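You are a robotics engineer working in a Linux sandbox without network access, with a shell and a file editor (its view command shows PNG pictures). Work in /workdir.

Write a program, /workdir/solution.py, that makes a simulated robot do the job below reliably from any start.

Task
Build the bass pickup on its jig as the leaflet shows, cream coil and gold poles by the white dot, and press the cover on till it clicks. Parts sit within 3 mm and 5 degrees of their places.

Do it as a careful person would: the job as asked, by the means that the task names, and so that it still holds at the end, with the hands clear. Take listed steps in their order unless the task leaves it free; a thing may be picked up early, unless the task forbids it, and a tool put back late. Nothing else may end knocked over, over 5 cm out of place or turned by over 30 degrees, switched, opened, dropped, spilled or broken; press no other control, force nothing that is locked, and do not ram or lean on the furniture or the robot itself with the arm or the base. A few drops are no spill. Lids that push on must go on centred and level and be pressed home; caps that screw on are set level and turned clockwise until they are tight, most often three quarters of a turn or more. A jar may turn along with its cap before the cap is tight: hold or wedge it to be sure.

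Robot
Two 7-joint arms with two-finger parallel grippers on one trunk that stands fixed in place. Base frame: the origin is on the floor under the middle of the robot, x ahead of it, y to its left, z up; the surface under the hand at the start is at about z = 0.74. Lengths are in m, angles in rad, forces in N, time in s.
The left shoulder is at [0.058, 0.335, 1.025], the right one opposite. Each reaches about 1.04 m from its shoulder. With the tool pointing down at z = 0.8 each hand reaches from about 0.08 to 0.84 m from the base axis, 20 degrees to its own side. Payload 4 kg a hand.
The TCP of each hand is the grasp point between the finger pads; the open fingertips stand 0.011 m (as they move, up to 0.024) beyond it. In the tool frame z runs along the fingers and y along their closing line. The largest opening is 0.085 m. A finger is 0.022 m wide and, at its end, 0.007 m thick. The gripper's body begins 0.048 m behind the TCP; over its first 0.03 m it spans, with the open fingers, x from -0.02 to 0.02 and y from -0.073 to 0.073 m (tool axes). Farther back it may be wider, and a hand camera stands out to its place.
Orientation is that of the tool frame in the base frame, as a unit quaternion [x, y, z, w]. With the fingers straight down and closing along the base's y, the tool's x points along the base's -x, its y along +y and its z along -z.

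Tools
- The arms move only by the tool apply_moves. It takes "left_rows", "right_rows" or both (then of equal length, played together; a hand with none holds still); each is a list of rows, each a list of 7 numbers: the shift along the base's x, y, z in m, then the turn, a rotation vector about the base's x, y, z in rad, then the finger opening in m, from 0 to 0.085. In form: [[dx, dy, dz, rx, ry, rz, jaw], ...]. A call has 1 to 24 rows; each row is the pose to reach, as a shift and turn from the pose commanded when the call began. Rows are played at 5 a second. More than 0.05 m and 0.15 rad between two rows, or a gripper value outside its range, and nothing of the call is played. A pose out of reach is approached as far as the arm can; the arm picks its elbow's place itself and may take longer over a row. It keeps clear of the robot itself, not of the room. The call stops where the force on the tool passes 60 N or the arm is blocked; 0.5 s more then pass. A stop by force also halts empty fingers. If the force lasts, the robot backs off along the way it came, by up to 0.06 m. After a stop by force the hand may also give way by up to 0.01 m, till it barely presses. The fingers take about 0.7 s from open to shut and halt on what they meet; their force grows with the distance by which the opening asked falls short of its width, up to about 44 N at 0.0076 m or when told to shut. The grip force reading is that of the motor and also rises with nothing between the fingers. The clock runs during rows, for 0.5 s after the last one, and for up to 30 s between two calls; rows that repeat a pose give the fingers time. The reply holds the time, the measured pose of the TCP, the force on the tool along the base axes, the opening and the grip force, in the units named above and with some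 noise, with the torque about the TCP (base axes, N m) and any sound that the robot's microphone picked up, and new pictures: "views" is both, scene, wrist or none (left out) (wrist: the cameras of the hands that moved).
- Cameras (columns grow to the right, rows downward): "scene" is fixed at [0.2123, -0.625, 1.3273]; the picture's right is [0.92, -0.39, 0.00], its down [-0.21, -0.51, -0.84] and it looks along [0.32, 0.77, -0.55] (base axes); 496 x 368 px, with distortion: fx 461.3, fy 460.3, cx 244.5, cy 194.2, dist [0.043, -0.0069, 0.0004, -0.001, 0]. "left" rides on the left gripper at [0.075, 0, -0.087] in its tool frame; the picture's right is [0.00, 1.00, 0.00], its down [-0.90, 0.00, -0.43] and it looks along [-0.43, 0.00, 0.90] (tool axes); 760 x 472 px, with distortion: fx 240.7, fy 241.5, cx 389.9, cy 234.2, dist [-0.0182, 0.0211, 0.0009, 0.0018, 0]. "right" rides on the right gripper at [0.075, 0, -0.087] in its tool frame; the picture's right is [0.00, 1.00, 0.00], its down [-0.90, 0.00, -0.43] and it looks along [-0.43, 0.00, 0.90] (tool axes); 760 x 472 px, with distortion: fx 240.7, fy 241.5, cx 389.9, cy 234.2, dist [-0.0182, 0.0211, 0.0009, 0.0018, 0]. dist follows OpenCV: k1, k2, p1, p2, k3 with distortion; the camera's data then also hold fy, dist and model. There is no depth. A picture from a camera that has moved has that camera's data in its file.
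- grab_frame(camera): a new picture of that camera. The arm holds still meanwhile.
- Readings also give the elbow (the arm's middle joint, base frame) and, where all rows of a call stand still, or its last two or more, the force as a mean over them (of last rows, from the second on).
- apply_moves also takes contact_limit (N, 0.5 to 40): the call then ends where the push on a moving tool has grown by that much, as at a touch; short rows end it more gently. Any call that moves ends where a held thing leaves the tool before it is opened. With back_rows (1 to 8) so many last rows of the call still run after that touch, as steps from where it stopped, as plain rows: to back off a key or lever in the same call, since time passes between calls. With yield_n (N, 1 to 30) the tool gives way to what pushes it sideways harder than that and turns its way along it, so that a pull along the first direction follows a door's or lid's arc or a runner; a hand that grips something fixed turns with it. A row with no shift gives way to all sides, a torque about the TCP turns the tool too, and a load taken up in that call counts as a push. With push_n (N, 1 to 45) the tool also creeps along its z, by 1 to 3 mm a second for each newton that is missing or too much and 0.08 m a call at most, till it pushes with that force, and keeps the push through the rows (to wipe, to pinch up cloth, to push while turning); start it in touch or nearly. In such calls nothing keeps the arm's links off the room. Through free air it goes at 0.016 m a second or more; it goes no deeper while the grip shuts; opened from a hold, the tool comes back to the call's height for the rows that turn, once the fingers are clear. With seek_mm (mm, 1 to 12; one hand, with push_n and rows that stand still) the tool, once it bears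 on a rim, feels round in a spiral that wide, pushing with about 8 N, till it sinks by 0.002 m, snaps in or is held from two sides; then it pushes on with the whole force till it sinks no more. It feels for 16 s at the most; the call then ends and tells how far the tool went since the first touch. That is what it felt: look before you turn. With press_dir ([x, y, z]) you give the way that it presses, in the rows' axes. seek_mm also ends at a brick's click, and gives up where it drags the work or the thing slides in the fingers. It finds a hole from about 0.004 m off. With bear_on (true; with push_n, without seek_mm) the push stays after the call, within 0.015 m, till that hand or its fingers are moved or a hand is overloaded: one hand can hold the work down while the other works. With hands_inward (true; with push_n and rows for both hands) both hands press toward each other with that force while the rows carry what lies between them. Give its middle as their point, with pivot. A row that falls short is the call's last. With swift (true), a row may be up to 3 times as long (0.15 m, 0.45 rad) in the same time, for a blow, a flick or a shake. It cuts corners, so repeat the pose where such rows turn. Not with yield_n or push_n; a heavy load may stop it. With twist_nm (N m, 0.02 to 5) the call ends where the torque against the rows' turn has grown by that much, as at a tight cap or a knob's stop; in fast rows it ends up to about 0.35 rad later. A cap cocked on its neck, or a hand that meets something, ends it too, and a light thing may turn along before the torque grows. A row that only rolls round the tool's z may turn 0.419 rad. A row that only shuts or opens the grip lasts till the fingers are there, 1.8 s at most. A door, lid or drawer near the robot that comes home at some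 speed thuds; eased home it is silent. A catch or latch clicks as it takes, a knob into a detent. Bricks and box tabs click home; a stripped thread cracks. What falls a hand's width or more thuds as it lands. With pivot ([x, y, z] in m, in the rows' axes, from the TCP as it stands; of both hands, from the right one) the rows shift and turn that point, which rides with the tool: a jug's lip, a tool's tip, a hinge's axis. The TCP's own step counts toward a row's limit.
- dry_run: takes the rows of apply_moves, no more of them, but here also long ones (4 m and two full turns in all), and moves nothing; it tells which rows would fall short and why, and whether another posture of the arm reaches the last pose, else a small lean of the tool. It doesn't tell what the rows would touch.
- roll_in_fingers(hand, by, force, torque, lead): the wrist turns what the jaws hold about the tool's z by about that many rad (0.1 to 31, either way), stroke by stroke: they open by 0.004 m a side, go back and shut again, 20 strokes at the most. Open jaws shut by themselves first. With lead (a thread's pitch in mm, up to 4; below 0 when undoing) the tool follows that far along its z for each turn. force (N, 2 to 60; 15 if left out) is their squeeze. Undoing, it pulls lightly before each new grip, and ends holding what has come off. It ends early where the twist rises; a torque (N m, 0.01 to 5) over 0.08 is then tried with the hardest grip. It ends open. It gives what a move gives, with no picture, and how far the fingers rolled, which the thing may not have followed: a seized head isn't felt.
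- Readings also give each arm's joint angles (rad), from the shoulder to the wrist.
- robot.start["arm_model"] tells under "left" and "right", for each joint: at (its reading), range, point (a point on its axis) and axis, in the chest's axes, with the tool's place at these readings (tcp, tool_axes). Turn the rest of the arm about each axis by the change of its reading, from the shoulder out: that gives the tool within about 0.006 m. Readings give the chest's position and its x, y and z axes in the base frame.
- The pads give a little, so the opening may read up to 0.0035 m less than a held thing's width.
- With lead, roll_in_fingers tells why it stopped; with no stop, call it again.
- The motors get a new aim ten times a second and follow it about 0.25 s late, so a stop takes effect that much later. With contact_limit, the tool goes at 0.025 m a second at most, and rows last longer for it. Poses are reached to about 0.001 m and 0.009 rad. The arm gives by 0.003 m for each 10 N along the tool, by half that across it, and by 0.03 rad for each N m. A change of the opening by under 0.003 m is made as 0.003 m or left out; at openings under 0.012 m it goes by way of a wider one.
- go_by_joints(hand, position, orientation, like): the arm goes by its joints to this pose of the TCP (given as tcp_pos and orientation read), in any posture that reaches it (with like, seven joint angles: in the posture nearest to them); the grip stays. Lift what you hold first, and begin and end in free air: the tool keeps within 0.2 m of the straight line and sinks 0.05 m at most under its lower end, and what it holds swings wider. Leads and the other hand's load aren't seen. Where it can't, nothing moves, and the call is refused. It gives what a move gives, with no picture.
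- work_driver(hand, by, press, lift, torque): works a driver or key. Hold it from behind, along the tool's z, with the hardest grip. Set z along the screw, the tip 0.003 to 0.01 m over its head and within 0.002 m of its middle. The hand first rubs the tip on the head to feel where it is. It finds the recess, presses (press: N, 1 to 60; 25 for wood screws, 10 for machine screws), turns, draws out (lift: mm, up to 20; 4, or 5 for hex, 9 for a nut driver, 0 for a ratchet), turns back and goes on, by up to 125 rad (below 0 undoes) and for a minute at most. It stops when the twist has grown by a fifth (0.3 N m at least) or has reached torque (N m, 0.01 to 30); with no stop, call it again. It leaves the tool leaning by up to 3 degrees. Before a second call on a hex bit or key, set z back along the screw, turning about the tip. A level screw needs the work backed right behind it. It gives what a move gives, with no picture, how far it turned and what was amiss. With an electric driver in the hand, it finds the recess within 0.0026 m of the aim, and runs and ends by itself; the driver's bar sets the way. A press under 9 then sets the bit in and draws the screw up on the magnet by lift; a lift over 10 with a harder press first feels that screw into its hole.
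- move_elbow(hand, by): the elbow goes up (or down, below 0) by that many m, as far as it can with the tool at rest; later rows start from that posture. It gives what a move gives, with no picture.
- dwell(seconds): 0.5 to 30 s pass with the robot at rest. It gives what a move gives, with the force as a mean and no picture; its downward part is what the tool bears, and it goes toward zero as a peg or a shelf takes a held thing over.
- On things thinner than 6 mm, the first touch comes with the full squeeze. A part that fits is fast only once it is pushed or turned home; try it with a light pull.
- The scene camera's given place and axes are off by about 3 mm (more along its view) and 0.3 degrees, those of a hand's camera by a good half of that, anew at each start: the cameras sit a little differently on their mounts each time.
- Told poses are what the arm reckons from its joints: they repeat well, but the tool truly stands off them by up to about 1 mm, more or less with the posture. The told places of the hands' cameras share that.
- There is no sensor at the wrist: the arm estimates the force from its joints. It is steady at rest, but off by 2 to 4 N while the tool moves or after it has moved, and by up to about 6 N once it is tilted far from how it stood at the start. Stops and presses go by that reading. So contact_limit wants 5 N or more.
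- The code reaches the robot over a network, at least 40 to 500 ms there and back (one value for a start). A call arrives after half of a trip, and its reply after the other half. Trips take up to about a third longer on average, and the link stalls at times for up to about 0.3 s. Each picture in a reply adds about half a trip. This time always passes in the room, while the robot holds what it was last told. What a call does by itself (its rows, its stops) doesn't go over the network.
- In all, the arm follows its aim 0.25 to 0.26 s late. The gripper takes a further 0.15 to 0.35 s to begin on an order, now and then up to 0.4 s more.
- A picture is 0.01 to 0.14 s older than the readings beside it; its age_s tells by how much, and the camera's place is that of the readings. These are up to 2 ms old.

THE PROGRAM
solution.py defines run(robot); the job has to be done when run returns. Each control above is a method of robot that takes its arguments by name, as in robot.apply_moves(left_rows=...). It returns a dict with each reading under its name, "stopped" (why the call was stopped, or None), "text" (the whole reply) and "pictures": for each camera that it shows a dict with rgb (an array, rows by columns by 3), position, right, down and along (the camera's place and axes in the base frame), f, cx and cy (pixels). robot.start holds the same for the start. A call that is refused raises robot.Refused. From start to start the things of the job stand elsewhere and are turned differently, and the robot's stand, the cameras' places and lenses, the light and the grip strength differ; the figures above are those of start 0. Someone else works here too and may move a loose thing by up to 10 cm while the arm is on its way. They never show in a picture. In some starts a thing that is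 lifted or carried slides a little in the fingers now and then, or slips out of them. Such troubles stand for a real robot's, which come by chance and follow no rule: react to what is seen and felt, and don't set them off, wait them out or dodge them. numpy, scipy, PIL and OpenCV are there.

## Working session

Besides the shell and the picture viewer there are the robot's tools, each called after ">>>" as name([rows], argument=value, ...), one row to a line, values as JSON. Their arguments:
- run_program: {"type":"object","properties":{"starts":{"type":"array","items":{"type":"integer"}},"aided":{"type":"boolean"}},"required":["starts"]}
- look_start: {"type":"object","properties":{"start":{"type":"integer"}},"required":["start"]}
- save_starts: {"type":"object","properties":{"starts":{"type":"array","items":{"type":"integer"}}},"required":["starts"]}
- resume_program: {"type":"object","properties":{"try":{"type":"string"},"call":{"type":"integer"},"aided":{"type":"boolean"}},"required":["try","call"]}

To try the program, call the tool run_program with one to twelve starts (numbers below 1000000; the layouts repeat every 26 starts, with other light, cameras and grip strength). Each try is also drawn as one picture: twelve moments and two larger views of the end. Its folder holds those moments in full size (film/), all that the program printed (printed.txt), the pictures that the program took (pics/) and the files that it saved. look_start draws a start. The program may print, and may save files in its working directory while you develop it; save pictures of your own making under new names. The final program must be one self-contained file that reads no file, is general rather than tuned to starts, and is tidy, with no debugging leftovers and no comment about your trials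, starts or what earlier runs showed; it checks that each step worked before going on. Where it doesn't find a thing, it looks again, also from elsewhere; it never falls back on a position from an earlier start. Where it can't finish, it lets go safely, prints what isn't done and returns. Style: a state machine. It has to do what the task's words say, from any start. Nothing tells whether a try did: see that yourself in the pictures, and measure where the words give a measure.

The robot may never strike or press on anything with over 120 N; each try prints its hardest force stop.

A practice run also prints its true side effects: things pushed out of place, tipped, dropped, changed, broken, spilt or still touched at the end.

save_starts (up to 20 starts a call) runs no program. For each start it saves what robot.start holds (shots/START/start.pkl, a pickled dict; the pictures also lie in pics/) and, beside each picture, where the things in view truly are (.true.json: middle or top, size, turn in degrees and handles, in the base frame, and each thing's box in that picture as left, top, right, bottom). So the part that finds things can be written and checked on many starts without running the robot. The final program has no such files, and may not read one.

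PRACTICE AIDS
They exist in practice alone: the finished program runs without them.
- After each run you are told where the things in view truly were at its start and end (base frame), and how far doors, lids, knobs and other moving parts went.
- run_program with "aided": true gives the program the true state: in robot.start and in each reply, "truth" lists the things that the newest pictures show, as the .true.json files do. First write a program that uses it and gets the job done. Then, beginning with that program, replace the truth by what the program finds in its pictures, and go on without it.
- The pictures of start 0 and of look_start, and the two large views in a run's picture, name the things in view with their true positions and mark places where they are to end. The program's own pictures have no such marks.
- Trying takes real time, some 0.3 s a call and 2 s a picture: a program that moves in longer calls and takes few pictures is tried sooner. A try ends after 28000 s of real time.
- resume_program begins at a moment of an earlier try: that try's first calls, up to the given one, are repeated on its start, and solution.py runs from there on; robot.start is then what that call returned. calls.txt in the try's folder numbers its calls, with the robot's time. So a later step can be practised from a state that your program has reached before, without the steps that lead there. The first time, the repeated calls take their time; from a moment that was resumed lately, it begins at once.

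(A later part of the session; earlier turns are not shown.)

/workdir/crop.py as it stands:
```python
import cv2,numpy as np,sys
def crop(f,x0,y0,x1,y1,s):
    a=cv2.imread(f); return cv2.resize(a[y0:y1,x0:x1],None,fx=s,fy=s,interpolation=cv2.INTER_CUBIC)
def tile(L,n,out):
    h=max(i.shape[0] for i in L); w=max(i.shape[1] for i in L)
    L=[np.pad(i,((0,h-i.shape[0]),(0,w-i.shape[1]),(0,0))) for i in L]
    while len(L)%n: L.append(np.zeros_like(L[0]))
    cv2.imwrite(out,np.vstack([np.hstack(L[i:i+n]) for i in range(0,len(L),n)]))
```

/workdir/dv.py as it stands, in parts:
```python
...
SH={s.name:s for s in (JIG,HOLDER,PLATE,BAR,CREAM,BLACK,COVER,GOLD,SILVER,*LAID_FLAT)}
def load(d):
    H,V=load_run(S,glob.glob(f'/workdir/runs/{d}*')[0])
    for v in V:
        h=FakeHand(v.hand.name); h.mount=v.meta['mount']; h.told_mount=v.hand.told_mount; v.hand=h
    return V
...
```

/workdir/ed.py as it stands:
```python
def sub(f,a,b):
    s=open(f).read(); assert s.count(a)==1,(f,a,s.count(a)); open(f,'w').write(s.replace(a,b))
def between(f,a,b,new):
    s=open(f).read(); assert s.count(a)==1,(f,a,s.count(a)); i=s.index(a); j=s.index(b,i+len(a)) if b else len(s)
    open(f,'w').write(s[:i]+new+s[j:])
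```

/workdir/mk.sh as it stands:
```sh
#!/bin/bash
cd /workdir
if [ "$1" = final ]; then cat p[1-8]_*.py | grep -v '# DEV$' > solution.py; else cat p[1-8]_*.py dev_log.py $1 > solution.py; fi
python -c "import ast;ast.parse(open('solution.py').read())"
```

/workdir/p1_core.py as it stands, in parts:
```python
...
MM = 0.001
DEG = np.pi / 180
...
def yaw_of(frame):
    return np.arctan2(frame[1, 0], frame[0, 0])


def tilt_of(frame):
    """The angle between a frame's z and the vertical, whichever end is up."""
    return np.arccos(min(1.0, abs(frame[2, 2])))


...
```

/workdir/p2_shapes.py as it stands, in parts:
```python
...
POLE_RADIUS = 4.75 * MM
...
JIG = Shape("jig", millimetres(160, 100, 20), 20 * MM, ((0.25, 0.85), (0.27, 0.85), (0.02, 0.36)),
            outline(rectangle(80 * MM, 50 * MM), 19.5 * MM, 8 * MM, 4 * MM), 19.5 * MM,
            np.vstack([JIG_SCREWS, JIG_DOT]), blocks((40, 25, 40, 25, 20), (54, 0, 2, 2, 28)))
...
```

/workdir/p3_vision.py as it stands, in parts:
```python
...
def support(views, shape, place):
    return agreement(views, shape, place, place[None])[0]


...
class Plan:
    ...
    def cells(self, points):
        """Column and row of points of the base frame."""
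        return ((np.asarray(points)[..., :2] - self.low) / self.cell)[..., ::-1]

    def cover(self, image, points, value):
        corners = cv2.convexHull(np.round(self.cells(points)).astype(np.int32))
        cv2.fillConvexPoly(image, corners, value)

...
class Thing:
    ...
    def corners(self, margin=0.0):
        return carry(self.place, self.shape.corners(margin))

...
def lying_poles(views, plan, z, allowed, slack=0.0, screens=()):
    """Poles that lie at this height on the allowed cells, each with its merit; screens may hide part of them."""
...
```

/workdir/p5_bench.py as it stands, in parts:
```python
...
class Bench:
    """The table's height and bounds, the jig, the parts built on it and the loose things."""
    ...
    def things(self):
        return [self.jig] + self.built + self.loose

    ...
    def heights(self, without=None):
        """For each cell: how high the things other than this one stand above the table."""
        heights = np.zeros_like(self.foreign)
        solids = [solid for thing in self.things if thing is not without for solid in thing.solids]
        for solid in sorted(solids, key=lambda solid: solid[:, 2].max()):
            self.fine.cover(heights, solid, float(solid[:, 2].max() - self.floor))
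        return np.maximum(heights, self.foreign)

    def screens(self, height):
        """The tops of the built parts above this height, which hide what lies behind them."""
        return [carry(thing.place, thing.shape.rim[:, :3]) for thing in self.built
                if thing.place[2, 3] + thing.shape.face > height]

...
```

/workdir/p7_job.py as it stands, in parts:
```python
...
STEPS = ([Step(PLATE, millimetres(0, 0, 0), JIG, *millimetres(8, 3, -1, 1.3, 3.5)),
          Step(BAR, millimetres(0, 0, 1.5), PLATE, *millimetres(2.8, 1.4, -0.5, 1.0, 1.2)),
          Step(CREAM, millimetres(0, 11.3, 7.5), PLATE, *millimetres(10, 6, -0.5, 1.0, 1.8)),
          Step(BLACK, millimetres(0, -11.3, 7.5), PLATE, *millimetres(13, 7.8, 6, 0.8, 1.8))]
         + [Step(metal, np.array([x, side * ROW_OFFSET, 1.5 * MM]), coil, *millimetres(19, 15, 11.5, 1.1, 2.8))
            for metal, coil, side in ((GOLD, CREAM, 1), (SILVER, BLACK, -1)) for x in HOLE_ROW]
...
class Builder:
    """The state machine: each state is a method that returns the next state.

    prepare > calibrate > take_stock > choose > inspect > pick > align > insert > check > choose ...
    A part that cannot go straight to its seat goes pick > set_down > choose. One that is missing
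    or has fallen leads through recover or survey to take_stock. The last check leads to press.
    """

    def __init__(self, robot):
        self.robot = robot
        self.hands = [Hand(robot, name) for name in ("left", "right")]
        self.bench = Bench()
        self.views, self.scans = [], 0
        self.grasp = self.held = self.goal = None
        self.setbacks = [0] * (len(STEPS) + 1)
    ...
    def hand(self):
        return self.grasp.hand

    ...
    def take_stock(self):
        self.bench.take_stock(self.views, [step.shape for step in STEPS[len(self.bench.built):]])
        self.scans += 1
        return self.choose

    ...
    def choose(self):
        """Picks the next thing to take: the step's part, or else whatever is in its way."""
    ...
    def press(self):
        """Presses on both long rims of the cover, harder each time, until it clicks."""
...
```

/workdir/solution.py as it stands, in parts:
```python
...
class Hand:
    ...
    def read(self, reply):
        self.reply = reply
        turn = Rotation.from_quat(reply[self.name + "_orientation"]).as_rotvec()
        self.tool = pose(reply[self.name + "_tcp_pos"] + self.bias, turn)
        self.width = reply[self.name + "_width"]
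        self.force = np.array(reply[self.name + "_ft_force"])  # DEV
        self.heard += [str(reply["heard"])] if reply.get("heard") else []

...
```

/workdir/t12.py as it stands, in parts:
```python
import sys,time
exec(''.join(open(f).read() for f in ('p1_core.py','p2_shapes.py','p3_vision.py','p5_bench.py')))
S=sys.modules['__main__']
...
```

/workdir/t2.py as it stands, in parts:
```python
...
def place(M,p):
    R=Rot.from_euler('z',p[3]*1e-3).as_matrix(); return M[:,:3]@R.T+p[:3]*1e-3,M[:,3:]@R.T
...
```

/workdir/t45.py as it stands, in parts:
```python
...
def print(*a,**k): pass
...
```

```bash
cd /workdir && sed -n 300,540p p7_job.py
```

```text
            bench.doubted.append(thing.middle)
            return self.survey
        return self.pick if grasp.width else self.drag

    def drag(self):
        """Presses the shut fingers on a thing that they cannot get round, and slides it clear."""
        grasp, hand, thing = self.grasp, self.hand, self.grasp.thing
        self.setback("has to be slid into the open")
        self.barred.append(grasp)
        hand.lower(raised(grasp.tool, -6 * MM), slow=0.014)
        start = hand.tool
        hand.move(shifted(hand.aim, (grasp.spot - grasp.tool)[:3, 3] * (1, 1, 0)), step=4 * MM, push_n=8)
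        hand.aim = hand.tool
        thing.place = shifted(thing.place, (hand.tool - start)[:3, 3] * (1, 1, 0))
        self.rise(hand, hand.aim[2, 3] + HOVER)
        return self.choose

    def pick(self):
        """Goes down, shuts the jaws and feels whether the thing is between them."""
        grasp, hand, thing = self.grasp, self.hand, self.grasp.thing
        hand.move(drawn_back(grasp.tool, HOVER - 0.01))
        short = hand.lower(grasp.tool, slow=4 * MM)
        if short < 2.5 * MM:
            hand.move(raised(hand.aim, 0.7 * MM * bool(hand.reply["stopped"])),
                      jaw=grasp.width - GRIPS[thing.shape].squeeze)
            print("pick short", round(short / MM, 1), "width", hand.width)  # DEV
            if hand.holding and abs(hand.width - grasp.width) < 3.5 * MM:
                self.held = in_jaws(thing, hand.tool)
                self.bench.loose.remove(thing)
                return self.align if grasp.fits else self.set_down
            if thing.shape in BARS and grasp.width < BAR.size[0]:
                hand.move(jaw=0)
                if hand.holding:
                    return self.rethink_bar
            hand.move(jaw=grasp.opening)
        self.setback("the fingers did not get it")
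        self.barred.append(grasp)
        self.bench.doubted.append(thing.middle)
        return self.recover

    def rethink_bar(self):
        """The jaws tell whether the bar lies flat or stands on its edge."""
        hand, bar = self.hand, self.grasp.thing
        self.setback("lies otherwise than it seemed")
        middle = carry(hand.tool, in_jaws(bar, hand.tool).middle)
        bottom = max(bar.corners()[:, 2].min(), self.bench.floor)
        bar.shape = min(BARS, key=lambda shape: abs(shape.size[1] - hand.width))
        bar.place = flat(*middle[:2], bottom, yaw_of(bar.place))
        hand.move(jaw=self.grasp.opening + 6 * MM)
        self.rise(hand, hand.aim[2, 3] + HOVER)
        return self.choose

    def set_down(self):
        """Puts the held thing on a clear part of the table, to be taken afresh."""
        grasp, hand, held = self.grasp, self.hand, self.held
        sink = 3 * MM
        if held.shape in LAID_FLAT:
            self.setback("has to be turned the right way up")
            sink = 0
        for _ in range(2):
            if grasp.spot is None:
                grasp.spot = free_spot(Surroundings(self.bench), self.hands, grasp, held)
            if grasp.spot is None:
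                break
            spot, grasp.spot = grasp.spot, None
            arrived = self.carry_to(raised(spot, 0.022))
            short = hand.lower(raised(spot, -sink), slow=0.012) - sink if arrived and hand.holding else np.inf
            print("set down short", round(short / MM, 1))  # DEV
            if not hand.holding:
                self.setback("slipped out of the fingers")
                return self.recover
            if short < (GRIPS[held.shape].sag + MM if hand.reply["stopped"] else 2.5 * MM):
                laid = Thing(held.shape, hand.tool @ held.place)
                if laid.on_its_side:
                    laid.place = raised(laid.place, -short)
                else:
                    laid.place = flat(*laid.middle[:2], self.bench.floor, yaw_of(laid.place))
                self.bench.loose += [laid] * (held.shape not in LAID_FLAT)
                return self.withdraw
            self.bench.doubted.append(carry(spot, held.middle))
        return self.put_back

    def put_back(self):
        """Returns a thing for which no other place can be reached, to be taken in another way."""
        grasp, hand = self.grasp, self.hand
        self.setback("cannot be set down from this grasp")
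        self.barred.append(grasp)
        goal = raised(grasp.tool, 0.022)
        if not self.carry_to(goal) and hand.holding:
            self.rise(hand, self.bench.floor + 0.135)
            if not (hand.untangle(self.park_pose(hand)) and self.carry_to(goal)) and hand.holding:
                raise GiveUp("there is no room to set it down")
        if hand.holding:
            hand.lower(grasp.tool, slow=0.012)
            self.let_go(7 * MM)
            hand.move(drawn_back(hand.aim, HOVER), step=0.015)
        return self.recover

    def withdraw(self):
        """Lets go. Once the jig is cleared of what fell on it, its last part is checked again."""
        bench = self.bench
        self.let_go(14 * MM)
        self.hand.move(drawn_back(self.hand.aim, HOVER), step=0.015)
        if bench.built and bench.is_on_jig(self.grasp.thing) and not bench.strays():
            bench.built.pop()
            return self.check
        return self.choose

    def align(self):
        """Carries the part over its seat and measures there how it sits in the fingers."""
        hand, step, held = self.hand, self.step, self.held
        hover = step.entry + GRIPS[held.shape].sag + 2 * MM
        arrived = self.carry_to(raised(seat_pose(hand, held, self.seat()), hover), look=True)
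        if not hand.holding:
            self.setback("slipped out of the fingers")
            return self.recover
        view = hand.view()
        seen = view.tool @ held.place if isinstance(held.shape, Pole) else held_pose(view, held)
        if seen is None or not arrived:
            self.setback("has shifted in the fingers" if arrived else "cannot be brought to its seat so")
            return self.set_down
        held.place = inverse(view.tool) @ seen
        shown = self.track([view], [Thing(held.shape, seen).corners(2 * MM)])
        self.goal = seat_pose(hand, held, shown @ self.seat())
        return self.insert

    def insert(self):
        """Lowers the part by feel; where it lands on a rim, lifts it and tries a little aside."""
        hand, step = self.hand, self.step
        rim = step.entry
        for nudge in NUDGES:
            goal = shifted(self.goal, carry(pose(turn=turn_of(self.seat())), (*nudge, 0)) * step.play)
            hand.move(raised(goal, hand.aim[2, 3] - goal[2, 3]))
            height = hand.lower(raised(goal, step.release), slow=rim + 3 * MM - step.release) + step.release
            print("insert", nudge, round(height / MM, 1), np.round((hand.tool - goal)[:2, 3] / MM, 1))  # DEV
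            if not hand.holding:
                self.setback("slipped out of the fingers")
                return self.recover
            if height < step.guided + min(rim - step.entry, 3 * MM):
                self.let_go(7 * MM)
                self.tapped = False
                return self.check
            if hand.overreached:
                break
            rim = max(rim, height)
            self.rise(hand, goal[2, 3] + rim + 3 * MM)
        self.setback("does not go in")
        return self.set_down

    def recover(self):
        """After a miss or a fall: opens the hand and looks at the place from close by."""
        hand, self.held = self.hand, None
        place = hand.tool[:3, 3]
        if self.bench.jig.distance(place) < 0.01:
            self.tapped = False
            return self.check
        self.views = self.look_over(hand, place, 3)
        return self.survey

    def check(self):
        """Sees whether the part sits on its seat."""
        step = self.step
        self.views = self.look_over(self.hand, self.bench.jig.middle, 2)
        shown = self.track(self.views, [Thing(step.shape, self.seat()).corners(MM)])
        seat = self.seat()
        offset = seated_offset(self.views, step.shape, shown @ seat)
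        if offset is None:
            self.setback("is not on its seat")
            self.views = self.look_over(self.hand, self.bench.jig.middle, 4)
            return self.survey
        if max(0, offset[2, 3]) + abs(offset[2, :2]) @ step.shape.size[:2] / 2 > step.proud:
            self.setback("stands proud")
            if not self.tapped:
                return self.tap
            self.bench.loose.append(Thing(step.shape, seat @ offset))
            self.refits.append(step)
            if self.refits.count(step) % 2 == 0 and step.shape in (BAR, CREAM, BLACK):
                self.bench.loose.append(self.bench.built.pop())
            return self.choose
        self.bench.built.append(Thing(step.shape, seat @ flat(*offset[:2, 3], 0, yaw_of(offset))))
        self.barred, self.bench.doubted = [], []
        return self.press if step.shape is COVER else self.choose

    def fingertips_on(self, opening, along=0.0):
        """Brings the fingertips down on the top of the present part until they touch it."""
        hand, shape = self.hand, self.step.shape
        tool = grasp_pose(np.eye(4), opening, shape.face, along)
        goal = seat_pose(hand, Thing(shape, inverse(tool)), self.seat())
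        hand.move(*hand.route(raised(goal, self.step.entry + 4 * MM), goal[2, 3] + 0.03), jaw=opening)
        return hand.lower(raised(goal, -MM), slow=0.03, limit=10) - MM

    def tap(self):
        """Pushes a part that has caught on its way down."""
        self.fingertips_on(0.036 if self.step.shape is COVER else 0.0)
        self.tapped = True
        return self.check

    def press(self):
        """Presses on both long rims of the cover, harder each time, until it clicks."""
        hand = self.hand
        for along in millimetres(0, 25, -25, 0):
            self.fingertips_on(0.036, along)
            for force in (15, 25, 35, 45):
                hand.move(*[hand.aim] * 4, push_n=force)
                hand.aim = hand.tool
                print("press", force, hand.tool[2, 3], hand.heard)  # DEV
                if any(word in sound for sound in hand.heard for word in ("snap", "click")):
                    self.clicked = True
                    break
            self.rise(hand, hand.aim[2, 3] + 0.01)
            views = self.look_over(hand, self.bench.jig.middle, 2)
            offset = seated_offset(views, COVER, self.track(views, [self.bench.built[-1].corners(MM)]) @ self.seat())
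            if self.clicked and offset is not None and offset[2, 3] < COVER_HOME and tilt_of(offset) < 1.5 * DEG:
                return self.finish
        raise GiveUp("the cover does not click home")

    def finish(self):
        for hand in self.hands:
            self.park(hand)
        print("The pickup is built and its cover has clicked home.")
        return None

    def give_up(self, reason):
        """Lets go of whatever is held, where it rests on something, and tells what is left."""
        try:
            if self.held and self.hand.holding:
                self.hand.lower(raised(self.hand.aim, self.bench.floor - self.hand.aim[2, 3]), slow=0.06)
                self.let_go(10 * MM)
            for hand in self.hands:
                self.park(hand)
        except self.robot.Refused as refusal:
            print("The hands could not be withdrawn:", refusal)
        left = [step.shape.name for step in STEPS[len(self.bench.built):]]
        print(f"Stopped ({reason}). Not done:", ", ".join(left + ["pressing the cover home"]))


def run(robot):
    Builder(robot).run()
```

```bash
cd /workdir && cat t45.py t43.py && ls runs | tail -12 && tail -40 runs/042*/log.txt | cut -c1-220; cat dev_log.py
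```

```text
# pole finds in archived surveys (steps 4..11), against the truth
import sys,glob,os
src=sys.argv[1]; runs=sys.argv[2:]; sys.argv=sys.argv[:1]
code=open('dv.py').read().split("if __name__")[0].replace("/workdir/p[1-8]_*.py",src+"/p[1-8]_*.py")
exec(code)
_p=print
def print(*a,**k): pass
for d in runs:
    V=load(d); last={w.hand.name:w.hand for w in V}
    for v in V: v.hand=last[v.hand.name]
    P=[i for i in range(1,len(V)) if V[i].tag=='survey' and V[i].meta['time']==V[i-1].meta['time'] and V[i].hand.name!=V[i-1].hand.name]
    ends=[e for e in P[5::6] if 4<=V[e].meta['step']<=11][:9]
    for e in ends:
        m=V[e].meta; s=e-11
        while s>0 and V[s-1].tag in('recover','check','survey') and e-s<15: s-=1
        b=Bench(); b.floor=m['floor']; b.jig=Thing(JIG,m['jig'][1]); b.built=[Thing(SH[a],p) for a,p in m['built']]
        W=V[s:e+1]; b.take_stock(W,[x.shape for x in STEPS[len(b.built):]])
        T=[np.array(x['centre']) for v in V[s:e+6] for x in v.meta['truth'] or [] if 'pole piece' in x['name']]
        out=[]
        for th in b.loose:
            if isinstance(th.shape,Pole):
                err=min([np.linalg.norm(t-th.middle) for t in T] or [9])
                if err>3*MM or b.is_on_jig(th): out.append(f'{np.round(th.middle*1e3).astype(int).tolist()}/{tilt_of(th.place)/DEG:.0f} e{err*1e3:.1f}')
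        miss=12-len(b.built)-sum(isinstance(t.shape,Pole) for t in b.loose)
        if out or miss: _p(d[-4:],e,len(b.built),'miss',miss,out,flush=True)
        for v in W: v.grains.clear(); [v.__dict__.pop(k,0) for k in ('tones','rgb','clear')]
    del V,W
from dv import *
import pickle
d=sys.argv[1]; V=load(d); i=int(sys.argv[2]); m=V[i].meta
st=pickle.load(open('shots/0/start.pkl','rb'))
class R: start=st
B=Builder(R); b=B.bench; b.floor=m['floor']; b.jig=Thing(JIG,m['jig'][1]); b.built=[Thing(SH[a],p) for a,p in m['built']]; b.loose=[Thing(SH[a],p) for a,p in m['loose']]
b.find_bounds([v for v in V[:i] if v.tag in('prepare','survey')][-12:])
th=[t for t in b.loose if isinstance(t.shape,Pole) and t.on_its_side][0]; print(th.middle,th.place[:3,2])
ar=Surroundings(b,th); G=grasps_of(ar,B.hands,th); print(len(G),[(g.width,round(g.cost,1)) for g in G[:12]])
D=drags_of(ar,B.hands,th); print(len(D),[(round(g.cost,1),np.round((g.spot-g.tool)[:2,3]*1e3).tolist(),np.round((g.tool[:2,3]-th.middle[:2])*1e3).tolist()) for g in D[:6]])
c=b.fine.cells(th.middle).astype(int); H=ar.heights[c[1]-40:c[1]+40,c[0]-40:c[0]+40]
im=cv2.resize(cv2.applyColorMap(np.clip(H*5500,0,255).astype(np.uint8),cv2.COLORMAP_JET),None,fx=7,fy=7,interpolation=cv2.INTER_NEAREST)
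def poly(P,col): cv2.polylines(im,[cv2.convexHull(np.round((b.fine.cells(P)-c+40.5)*7).astype(np.int32))],True,col,1)
poly(th.corners(),(255,255,255))
for g in (G+D)[:1]:
    for h in finger_hulls(g.opening)[:2]: poly(carry(g.tool,h),(0,0,0))
    if not g.width:
        for h in finger_hulls(g.opening)[:2]: poly(carry(g.spot,h),(255,0,255))
cv2.imwrite('v/a.png',im)
034_start1087
034_start1088
035_start104
035_start105
035_start112
036_start1070
037_start1075
038_start1061
039_start1080
040_start1080
041_start1080
042_start1080
   ! drag left False []
   ! drag left False []
== [11] v13 t=914.1 silver pole [625.  -1. 765.] left twist 82 lean [29. 20.] open 24 fits False cost 10.4 [442. -10. 764.]
inspect [-2.5 -0.6  0. ] -0.18
silver pole: not where it was
  stock pol[574,-230,748] cov[705,-131,751] sil[594,-19,765]/90
== [11] v26 t=936.9 silver pole [594. -19. 765.] right twist 88 lean [ 0. -0.] open 0 fits False cost 23.1 [634.  18. 794.]
inspect [-1.8  0.2  0. ] 0.63
goldness 0.0
silver pole: has to be slid into the open
   ! drag right False []
   ! drag right False []
   ! drag right False []
== [11] v27 t=984.4 silver pole [625.   2. 765.] left twist 78 lean [30. 18.] open 24 fits False cost 10.3 [442. -10. 764.]
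inspect [-3.4  1.   0. ] -0.06
pick short -0.1 width 0.0019
silver pole: the fingers did not get it
bright 0.1 seated [-0.3  0.1 -1. ] [-0. -0.  0.] 0.0
silver pole: is not on its seat
  stock pol[574,-230,748] cov[706,-131,751]
silver pole: not in sight
  stock pol[573,-230,748] cov[706,-131,751]
silver pole: not in sight
  stock pol[573,-230,748] cov[705,-131,751]
silver pole: not in sight
  stock pol[573,-230,748] cov[705,-131,751]
silver pole: not in sight
  stock pol[573,-229,748] cov[705,-131,751]
silver pole: not in sight
  stock pol[573,-229,748] cov[705,-131,751]
silver pole: not in sight
  stock pol[573,-230,748] cov[705,-131,751]
silver pole: not in sight
  stock pol[573,-230,748] cov[705,-131,751]
silver pole: not in sight
  stock pol[573,-230,748] cov[705,-131,751]
silver pole: not in sight
  stock pol[573,-230,748] cov[705,-131,751]
silver pole: not in sight
Stopped (not in sight). Not done: silver pole, cover, pressing the cover home


import pickle as _pk
_LOG = []
TAG = ['']
_vinit = View.__init__
def _logged(self, picture, hand):
    _vinit(self, picture, hand)
    self.index = len(_LOG)
    _LOG.append(dict(tag=TAG[0], hand=hand.name, tool=hand.tool, width=hand.width, mount=hand.mount.copy(),
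                     position=list(picture['position']), time=hand.reply.get('time'), truth=hand.reply.get('truth'), **_STATE))
    _pk.dump(_LOG, open('views.pkl', 'wb'))
View.__init__ = _logged
_STATE = {}
TIME_ALLOWED = 1500
_B = []
def _wrap(name):
    f = getattr(Builder, name)
    def g(self):
        _B[:] = [self]
        TAG[0] = name
        b = self.bench
        dump = lambda t: t and (t.shape.name, t.place.copy())
        _STATE.update(step=len(b.built), jig=dump(b.jig), built=[dump(t) for t in b.built], loose=[dump(t) for t in b.loose],
                      held=dump(self.held), thing=self.grasp and dump(self.grasp.thing), floor=b.floor)
        r = f(self)
        if name == 'take_stock':
            print('  stock', ' '.join(t.shape.name[:3] + str(np.round(t.middle * 1e3).astype(int).tolist()).replace(' ', '') + (f'/{tilt_of(t.place)/DEG:.0f}' if tilt_of(t.place) > .02 else '') for t in b.loose))
        if name == 'choose' and self.grasp and r == self.inspect:
            k = self.grasp; y, l, tw = k.hand.angles(k.tool)
            print(f'== [{len(b.built)}] v{len(_LOG)} t={max(h.reply["time"] for h in self.hands)}', k.thing.shape.name, np.round(k.thing.middle * 1e3), k.hand.name, f'twist {tw/DEG:.0f} lean', np.round(l / DEG), f'open {k.opening*1e3:.0f} fits {k.fits} cost {k.cost:.1f}', '' if k.spot is None else np.round(k.spot[:3, 3] * 1e3))
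        return r
    g.__name__ = name
    setattr(Builder, name, g)
for _n in 'prepare calibrate survey take_stock choose inspect pick set_down align insert check press recover tap drag withdraw'.split():
    _wrap(_n)
_follow = Hand.follow
_MOVES = []
def _f(self, reply, poses, free=True):
    before = self.aim
    ok = _follow(self, reply, poses, free)
    _MOVES.append(dict(tag=TAG[0], hand=self.name, ok=ok, stopped=reply['stopped'], before=before, goal=poses[-1], aim=self.aim, tool=self.tool, force=self.force, time=reply['time'], step=_STATE.get('step'), width=self.width, joints=reply[self.name + '_joint angles']))
    _pk.dump(_MOVES, open('moves.pkl', 'wb'))
    odd = [l for l in reply['text'].split('\n') if not l.startswith(('time', 'left_', 'right_', 'chest', 'truth')) and 'allow a turn' not in l]
    odd = [o for o in odd if 'changed by as much as was asked' not in o]
    if odd or (not ok and not reply['stopped']): print('   !', TAG[0], self.name, ok, [o[:200] for o in odd])
    return ok
Hand.follow = _f

_print = print
_lines = []
def print(*a, end='\n'):
    _lines.append(' '.join(map(str, a)) + end); open('log.txt', 'w').write(''.join(_lines))
np.set_printoptions(suppress=True, linewidth=200)

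def run(robot):
    Builder(robot).run()
    import resource
    _print(_lines[-1].strip()[:90], '| MB', resource.getrusage(0).ru_maxrss // 1024, '| setbacks:', sum(l.split(':')[0] in [s.shape.name for s in STEPS] for l in _lines))
```

```bash
cd /workdir && cat > t46.py <<'EOF'
import sys
d=sys.argv[1]; sys.argv=sys.argv[:1]
from dv import *
V=load(d); last={w.hand.name:w.hand for w in V}
for v in V: v.hand=last[v.hand.name]
P=[i for i in range(1,len(V)) if V[i].tag=='survey' and V[i].meta['time']==V[i-1].meta['time'] and V[i].hand.name!=V[i-1].hand.name]
ends=P[5::6]; print(ends)
for e in ends[1:4]:
    m=V[e].meta
    b=Bench(); b.floor=m['floor']; b.jig=Thing(JIG,m['jig'][1]); b.built=[Thing(SH[a],p) for a,p in m['built']]
    W=V[e-15:e+1]
    print(e,[v.tag for v in W])
    print([ (x['name'],x['centre']) for v in W for x in v.meta['truth'] or [] if 'pole piece' in x['name'] and x['centre'][2]<0.772][:2])
    b.take_stock(W,[x.shape for x in STEPS[len(b.built):]])
    plan=b.fine; heights=b.heights()
    for thing in b.things[:3]:
        level, top = thing.place[2, 3] + thing.shape.face, np.zeros_like(b.foreign)
        plan.cover(top, thing.corners(0), 1)
        top = top * (heights < level - b.floor + 4 * MM)
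        c=plan.cells(np.array([.591,-.017])).astype(int)
        print(thing.shape.name, level, top[c[1],c[0]], heights[c[1],c[0]])
        for merit,pole in lying_poles(W, plan, level, top, 1.5 * MM, b.screens(level + 2 * POLE_RADIUS)):
            print('   ',round(merit,2),pole.shape.name,np.round(pole.middle*1e3),np.round(pole.place[:3,2],2))
EOF
python t46.py runs/042_start1080 2>&1 | grep -v '^block\|^fallen' | cut -c1-260
```

```text
Traceback (most recent call last):
  File "/workdir/t46.py", line 4, in <module>
    V=load(d); last={w.hand.name:w.hand for w in V}
  File "/workdir/dv.py", line 8, in load
    H,V=load_run(S,glob.glob(f'/workdir/runs/{d}*')[0])
                   ~~~~~~~~~~~~~~~~~~~~~~~~~~~~~~~~^^^
IndexError: list index out of range
```

```bash
cd /workdir && python t46.py 042_start1080 2>&1 | grep -v '^block\|^fallen' | cut -c1-260
```

```text
[11, 25, 45, 61, 77, 93, 109, 125, 141, 157, 173, 189]
25 ['survey', 'survey', 'inspect', 'inspect', 'survey', 'survey', 'survey', 'survey', 'survey', 'survey', 'survey', 'survey', 'survey', 'survey', 'survey', 'survey']
[('silver pole piece', [0.594, -0.018, 0.767]), ('silver pole piece', [0.592, -0.018, 0.767])]
jig 0.7600999999999978 0.0 0.029902069
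    0.22 gold pole [591. -10. 765.] [ 0.98  0.18 -0.  ]
    0.17 silver pole [548. -22. 765.] [-0.99  0.16 -0.  ]
    0.22 gold pole [571. -18. 766.] [0.86 0.5  0.  ]
    0.11 gold pole [566. -30. 765.] [-0.01  1.    0.  ]
    0.17 gold pole [ 614. -101.  765.] [0.57 0.82 0.  ]
    0.07 silver pole [627. -96. 765.] [1.   0.01 0.  ]
    0.13 silver pole [548. -77. 763.] [1.   0.02 0.  ]
    0.1 gold pole [605. -17. 764.] [-0.74  0.68 -0.  ]
base plate 0.761600001950906 0.0 0.029902069
    0.14 gold pole [592. -12. 765.] [ 1.   -0.03 -0.  ]
    0.2 gold pole [569. -19. 766.] [0.88 0.47 0.  ]
    0.18 gold pole [563. -31. 766.] [0.06 1.   0.  ]
    0.11 gold pole [605. -18. 767.] [-0.78  0.63 -0.  ]
    0.28 gold pole [ 566. -100.  766.] [-0.16  0.99  0.  ]
    0.18 gold pole [ 612. -101.  765.] [ 0.38  0.93 -0.  ]
    0.07 gold pole [ 588. -113.  766.] [-0.02  1.   -0.  ]
    0.07 silver pole [ 604. -118.  767.] [ 1.   -0.03  0.  ]
ferrite bar 0.7675999999999977 0.0 0.029902069
45 ['check', 'check', 'check', 'check', 'survey', 'survey', 'survey', 'survey', 'survey', 'survey', 'survey', 'survey', 'survey', 'survey', 'survey', 'survey']
[('silver pole piece', [0.591, -0.017, 0.767]), ('silver pole piece', [0.591, -0.017, 0.767])]
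jig 0.7600999999999978 1.0 0.021500003
    0.31 gold pole [591. -11. 764.] [1.   0.01 0.  ]
    0.15 silver pole [ 606. -118.  764.] [0.99 0.16 0.  ]
    0.2 silver pole [549. -77. 762.] [1.   0.01 0.  ]
    0.13 silver pole [548. -99. 764.] [1.   0.03 0.  ]
    0.09 silver pole [626. -18. 764.] [ 0.97  0.23 -0.  ]
    0.2 gold pole [ 614. -101.  764.] [0.55 0.84 0.  ]
    0.17 silver pole [549. -20. 762.] [-0.99  0.16 -0.  ]
    0.16 silver pole [548. -54. 763.] [ 1.   -0.01  0.  ]
base plate 0.761600001961126 1.0 0.021500003
    0.32 gold pole [591. -11. 765.] [ 1.    0.02 -0.  ]
    0.22 gold pole [ 612. -101.  766.] [ 0.48  0.88 -0.  ]
    0.11 silver pole [ 605. -118.  766.] [0.98 0.17 0.  ]
    0.25 gold pole [568. -18. 766.] [0.85 0.52 0.  ]
    0.13 gold pole [565. -32. 767.] [ 0.22  0.98 -0.  ]
    0.24 gold pole [ 563. -102.  767.] [-0.47  0.88 -0.  ]
    0.18 silver pole [606. -18. 768.] [-0.81  0.58  0.  ]
    0.21 gold pole [ 571. -112.  767.] [-0.95  0.3  -0.  ]
ferrite bar 0.7675999999999977 0.0 0.021500003
61 ['survey', 'survey', 'survey', 'survey', 'survey', 'survey', 'survey', 'survey', 'survey', 'survey', 'survey', 'survey', 'survey', 'survey', 'survey', 'survey']
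[('silver pole piece', [0.591, -0.017, 0.767]), ('silver pole piece', [0.591, -0.017, 0.767])]
jig 0.7600999999999978 1.0 0.021500003
    0.31 gold pole [591.  -9. 765.] [1.   0.04 0.  ]
    -0.03 silver pole [625. -23. 764.] [ 1.   -0.04 -0.  ]
    0.16 silver pole [550. -76. 764.] [1.   0.06 0.  ]
    0.14 gold pole [569. -20. 768.] [ 0.95  0.3  -0.  ]
    0.14 gold pole [603. -16. 766.] [-0.86  0.51 -0.  ]
    0.13 silver pole [550. -97. 764.] [ 1.    0.02 -0.  ]
    0.14 silver pole [550. -53. 764.] [ 1.   -0.06 -0.  ]
    -0.0 silver pole [549. -20. 763.] [1.   0.03 0.  ]
base plate 0.761600001961126 1.0 0.021500003
    0.32 gold pole [591. -10. 765.] [ 1.    0.05 -0.  ]
    0.17 gold pole [570. -21. 767.] [ 0.94  0.34 -0.  ]
    0.15 silver pole [ 604. -114.  767.] [0.99 0.15 0.  ]
    0.13 gold pole [ 584. -120.  765.] [ 0.99  0.16 -0.  ]
ferrite bar 0.7675999999999977 0.0 0.021500003
```

```bash
cd /workdir && mkdir -p bak/042 && cp p[1-7]_*.py bak/042/ && ./mk.sh final && awk 'length>120{print FILENAME": "FNR": "length": "$0}' solution.py; python - <<'EOF'
import ast,re,collections
s=open('/workdir/solution.py').read()
t=ast.parse(s)
names=collections.Counter(re.findall(r'[A-Za-z_]\w*',s))
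defs=set()
for n in ast.walk(t):
    if isinstance(n,(ast.FunctionDef,ast.ClassDef)): defs.add(n.name)
    if isinstance(n,ast.Name) and isinstance(n.ctx,ast.Store): defs.add(n.id)
    if isinstance(n,ast.Attribute) and isinstance(n.ctx,ast.Store): defs.add(n.attr)
    if isinstance(n,ast.alias): defs.add(n.asname or n.name)
    if isinstance(n,ast.arg): defs.add(n.arg)
print([d for d in defs if names[d]<2])
for f in ast.walk(t):
    if isinstance(f,ast.FunctionDef):
        st={n.id for n in ast.walk(f) if isinstance(n,ast.Name) and isinstance(n.ctx,ast.Store)}|{a.arg for a in f.args.args}
        ld={n.id for n in ast.walk(f) if isinstance(n,ast.Name) and isinstance(n.ctx,ast.Load)}
        u=st-ld-{'_','self'}
        if u: print(f.name,u)
EOF
grep -n "DEV\|print(" solution.py; head -5 solution.py
```

```text
solution.py: 716: 122:             if tilt_of(thing.place) < 30 * DEG and support(near, shape, level) > support(near, shape, thing.place) - 0.05:
solution.py: 890: 123:     return offset if merit > least and np.linalg.norm(offset[:2, 3]) < 2.5 * MM and abs(yaw_of(offset)) < 3 * DEG else None
[]
1598:        print(f"{self.step.shape.name}: {what}")
2033:        print("The pickup is built and its cover has clicked home.")
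2045:            print("The hands could not be withdrawn:", refusal)
2047:        print(f"Stopped ({reason}). Not done:", ", ".join(left + ["pressing the cover home"]))
from copy import copy
from dataclasses import dataclass, field
from functools import cache, cached_property, partial
from itertools import chain, product
```

```bash
cd /workdir && python - <<'EOF'
from ed import sub
import re
def rep(f,a,b):
    s=open(f).read(); assert s.count(a)==1,(f,a,s.count(a)); open(f,'w').write(s.replace(a,b))
rep('p3_vision.py','''            if tilt_of(thing.place) < 30 * DEG and support(near, shape, level) > support(near, shape, thing.place) - 0.05:
''','''            if (tilt_of(thing.place) < 30 * DEG
                    and support(near, shape, level) > support(near, shape, thing.place) - 0.05):
''')
rep('p3_vision.py','''    return offset if merit > least and np.linalg.norm(offset[:2, 3]) < 2.5 * MM and abs(yaw_of(offset)) < 3 * DEG else None
''','''    in_line = np.linalg.norm(offset[:2, 3]) < 2.5 * MM and abs(yaw_of(offset)) < 3 * DEG
    return offset if merit > least and in_line else None
''')
rep('p1_core.py','''from copy import copy
''','''"""Builds a bass pickup on its jig: base plate, ferrite bar, cream coil (by the white dot), black
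coil, four gold poles, four silver poles, and the cover, which is pressed on until it clicks.

The parts are found by fitting their shapes to the pictures of the hands' cameras. They are lowered
onto their seats by feel, and each is looked at on its seat before the next one is fetched.
The state machine that does this is the class Builder, at the end.
"""
from copy import copy
''')
rep('p7_job.py','''    prepare > calibrate > take_stock > choose > inspect > pick > align > insert > check > choose ...
    A part that cannot go straight to its seat goes pick > set_down > choose. One that is missing
    or has fallen leads through recover or survey to take_stock. The last check leads to press.
''','''    At first:              prepare > calibrate > take_stock
    For each part:         choose > inspect > pick > align > insert > check
    At last:               press > finish
    No room for fingers:   inspect > drag > choose
    No grasp to fit it by: pick > set_down > withdraw > choose (or set_down > put_back > recover)
    Bar of other width:    pick > rethink_bar > choose
    Missing or fallen:     recover > survey > take_stock (over the jig: recover > check)
    Standing proud:        check > tap > check, and then choose to take it out again
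''')
EOF
./mk.sh final && awk 'length>120' solution.py; grep -c DEV solution.py; python -c "
import solution; print('ok')"; md5sum solution.py; python -c "
for n in range(120,160): print(n,n%26,end=' | ')"
```

```text
0
ok
d79c206a719b91de44b54ad276d0313b  solution.py
120 16 | 121 17 | 122 18 | 123 19 | 124 20 | 125 21 | 126 22 | 127 23 | 128 24 | 129 25 | 130 0 | 131 1 | 132 2 | 133 3 | 134 4 | 135 5 | 136 6 | 137 7 | 138 8 | 139 9 | 140 10 | 141 11 | 142 12 | 143 13 | 144 14 | 145 15 | 146 16 | 147 17 | 148 18 | 149 19 | 150 20 | 151 21 | 152 22 | 153 23 | 154 24 | 155 25 | 156 0 | 157 1 | 158 2 | 159 3 | 
```

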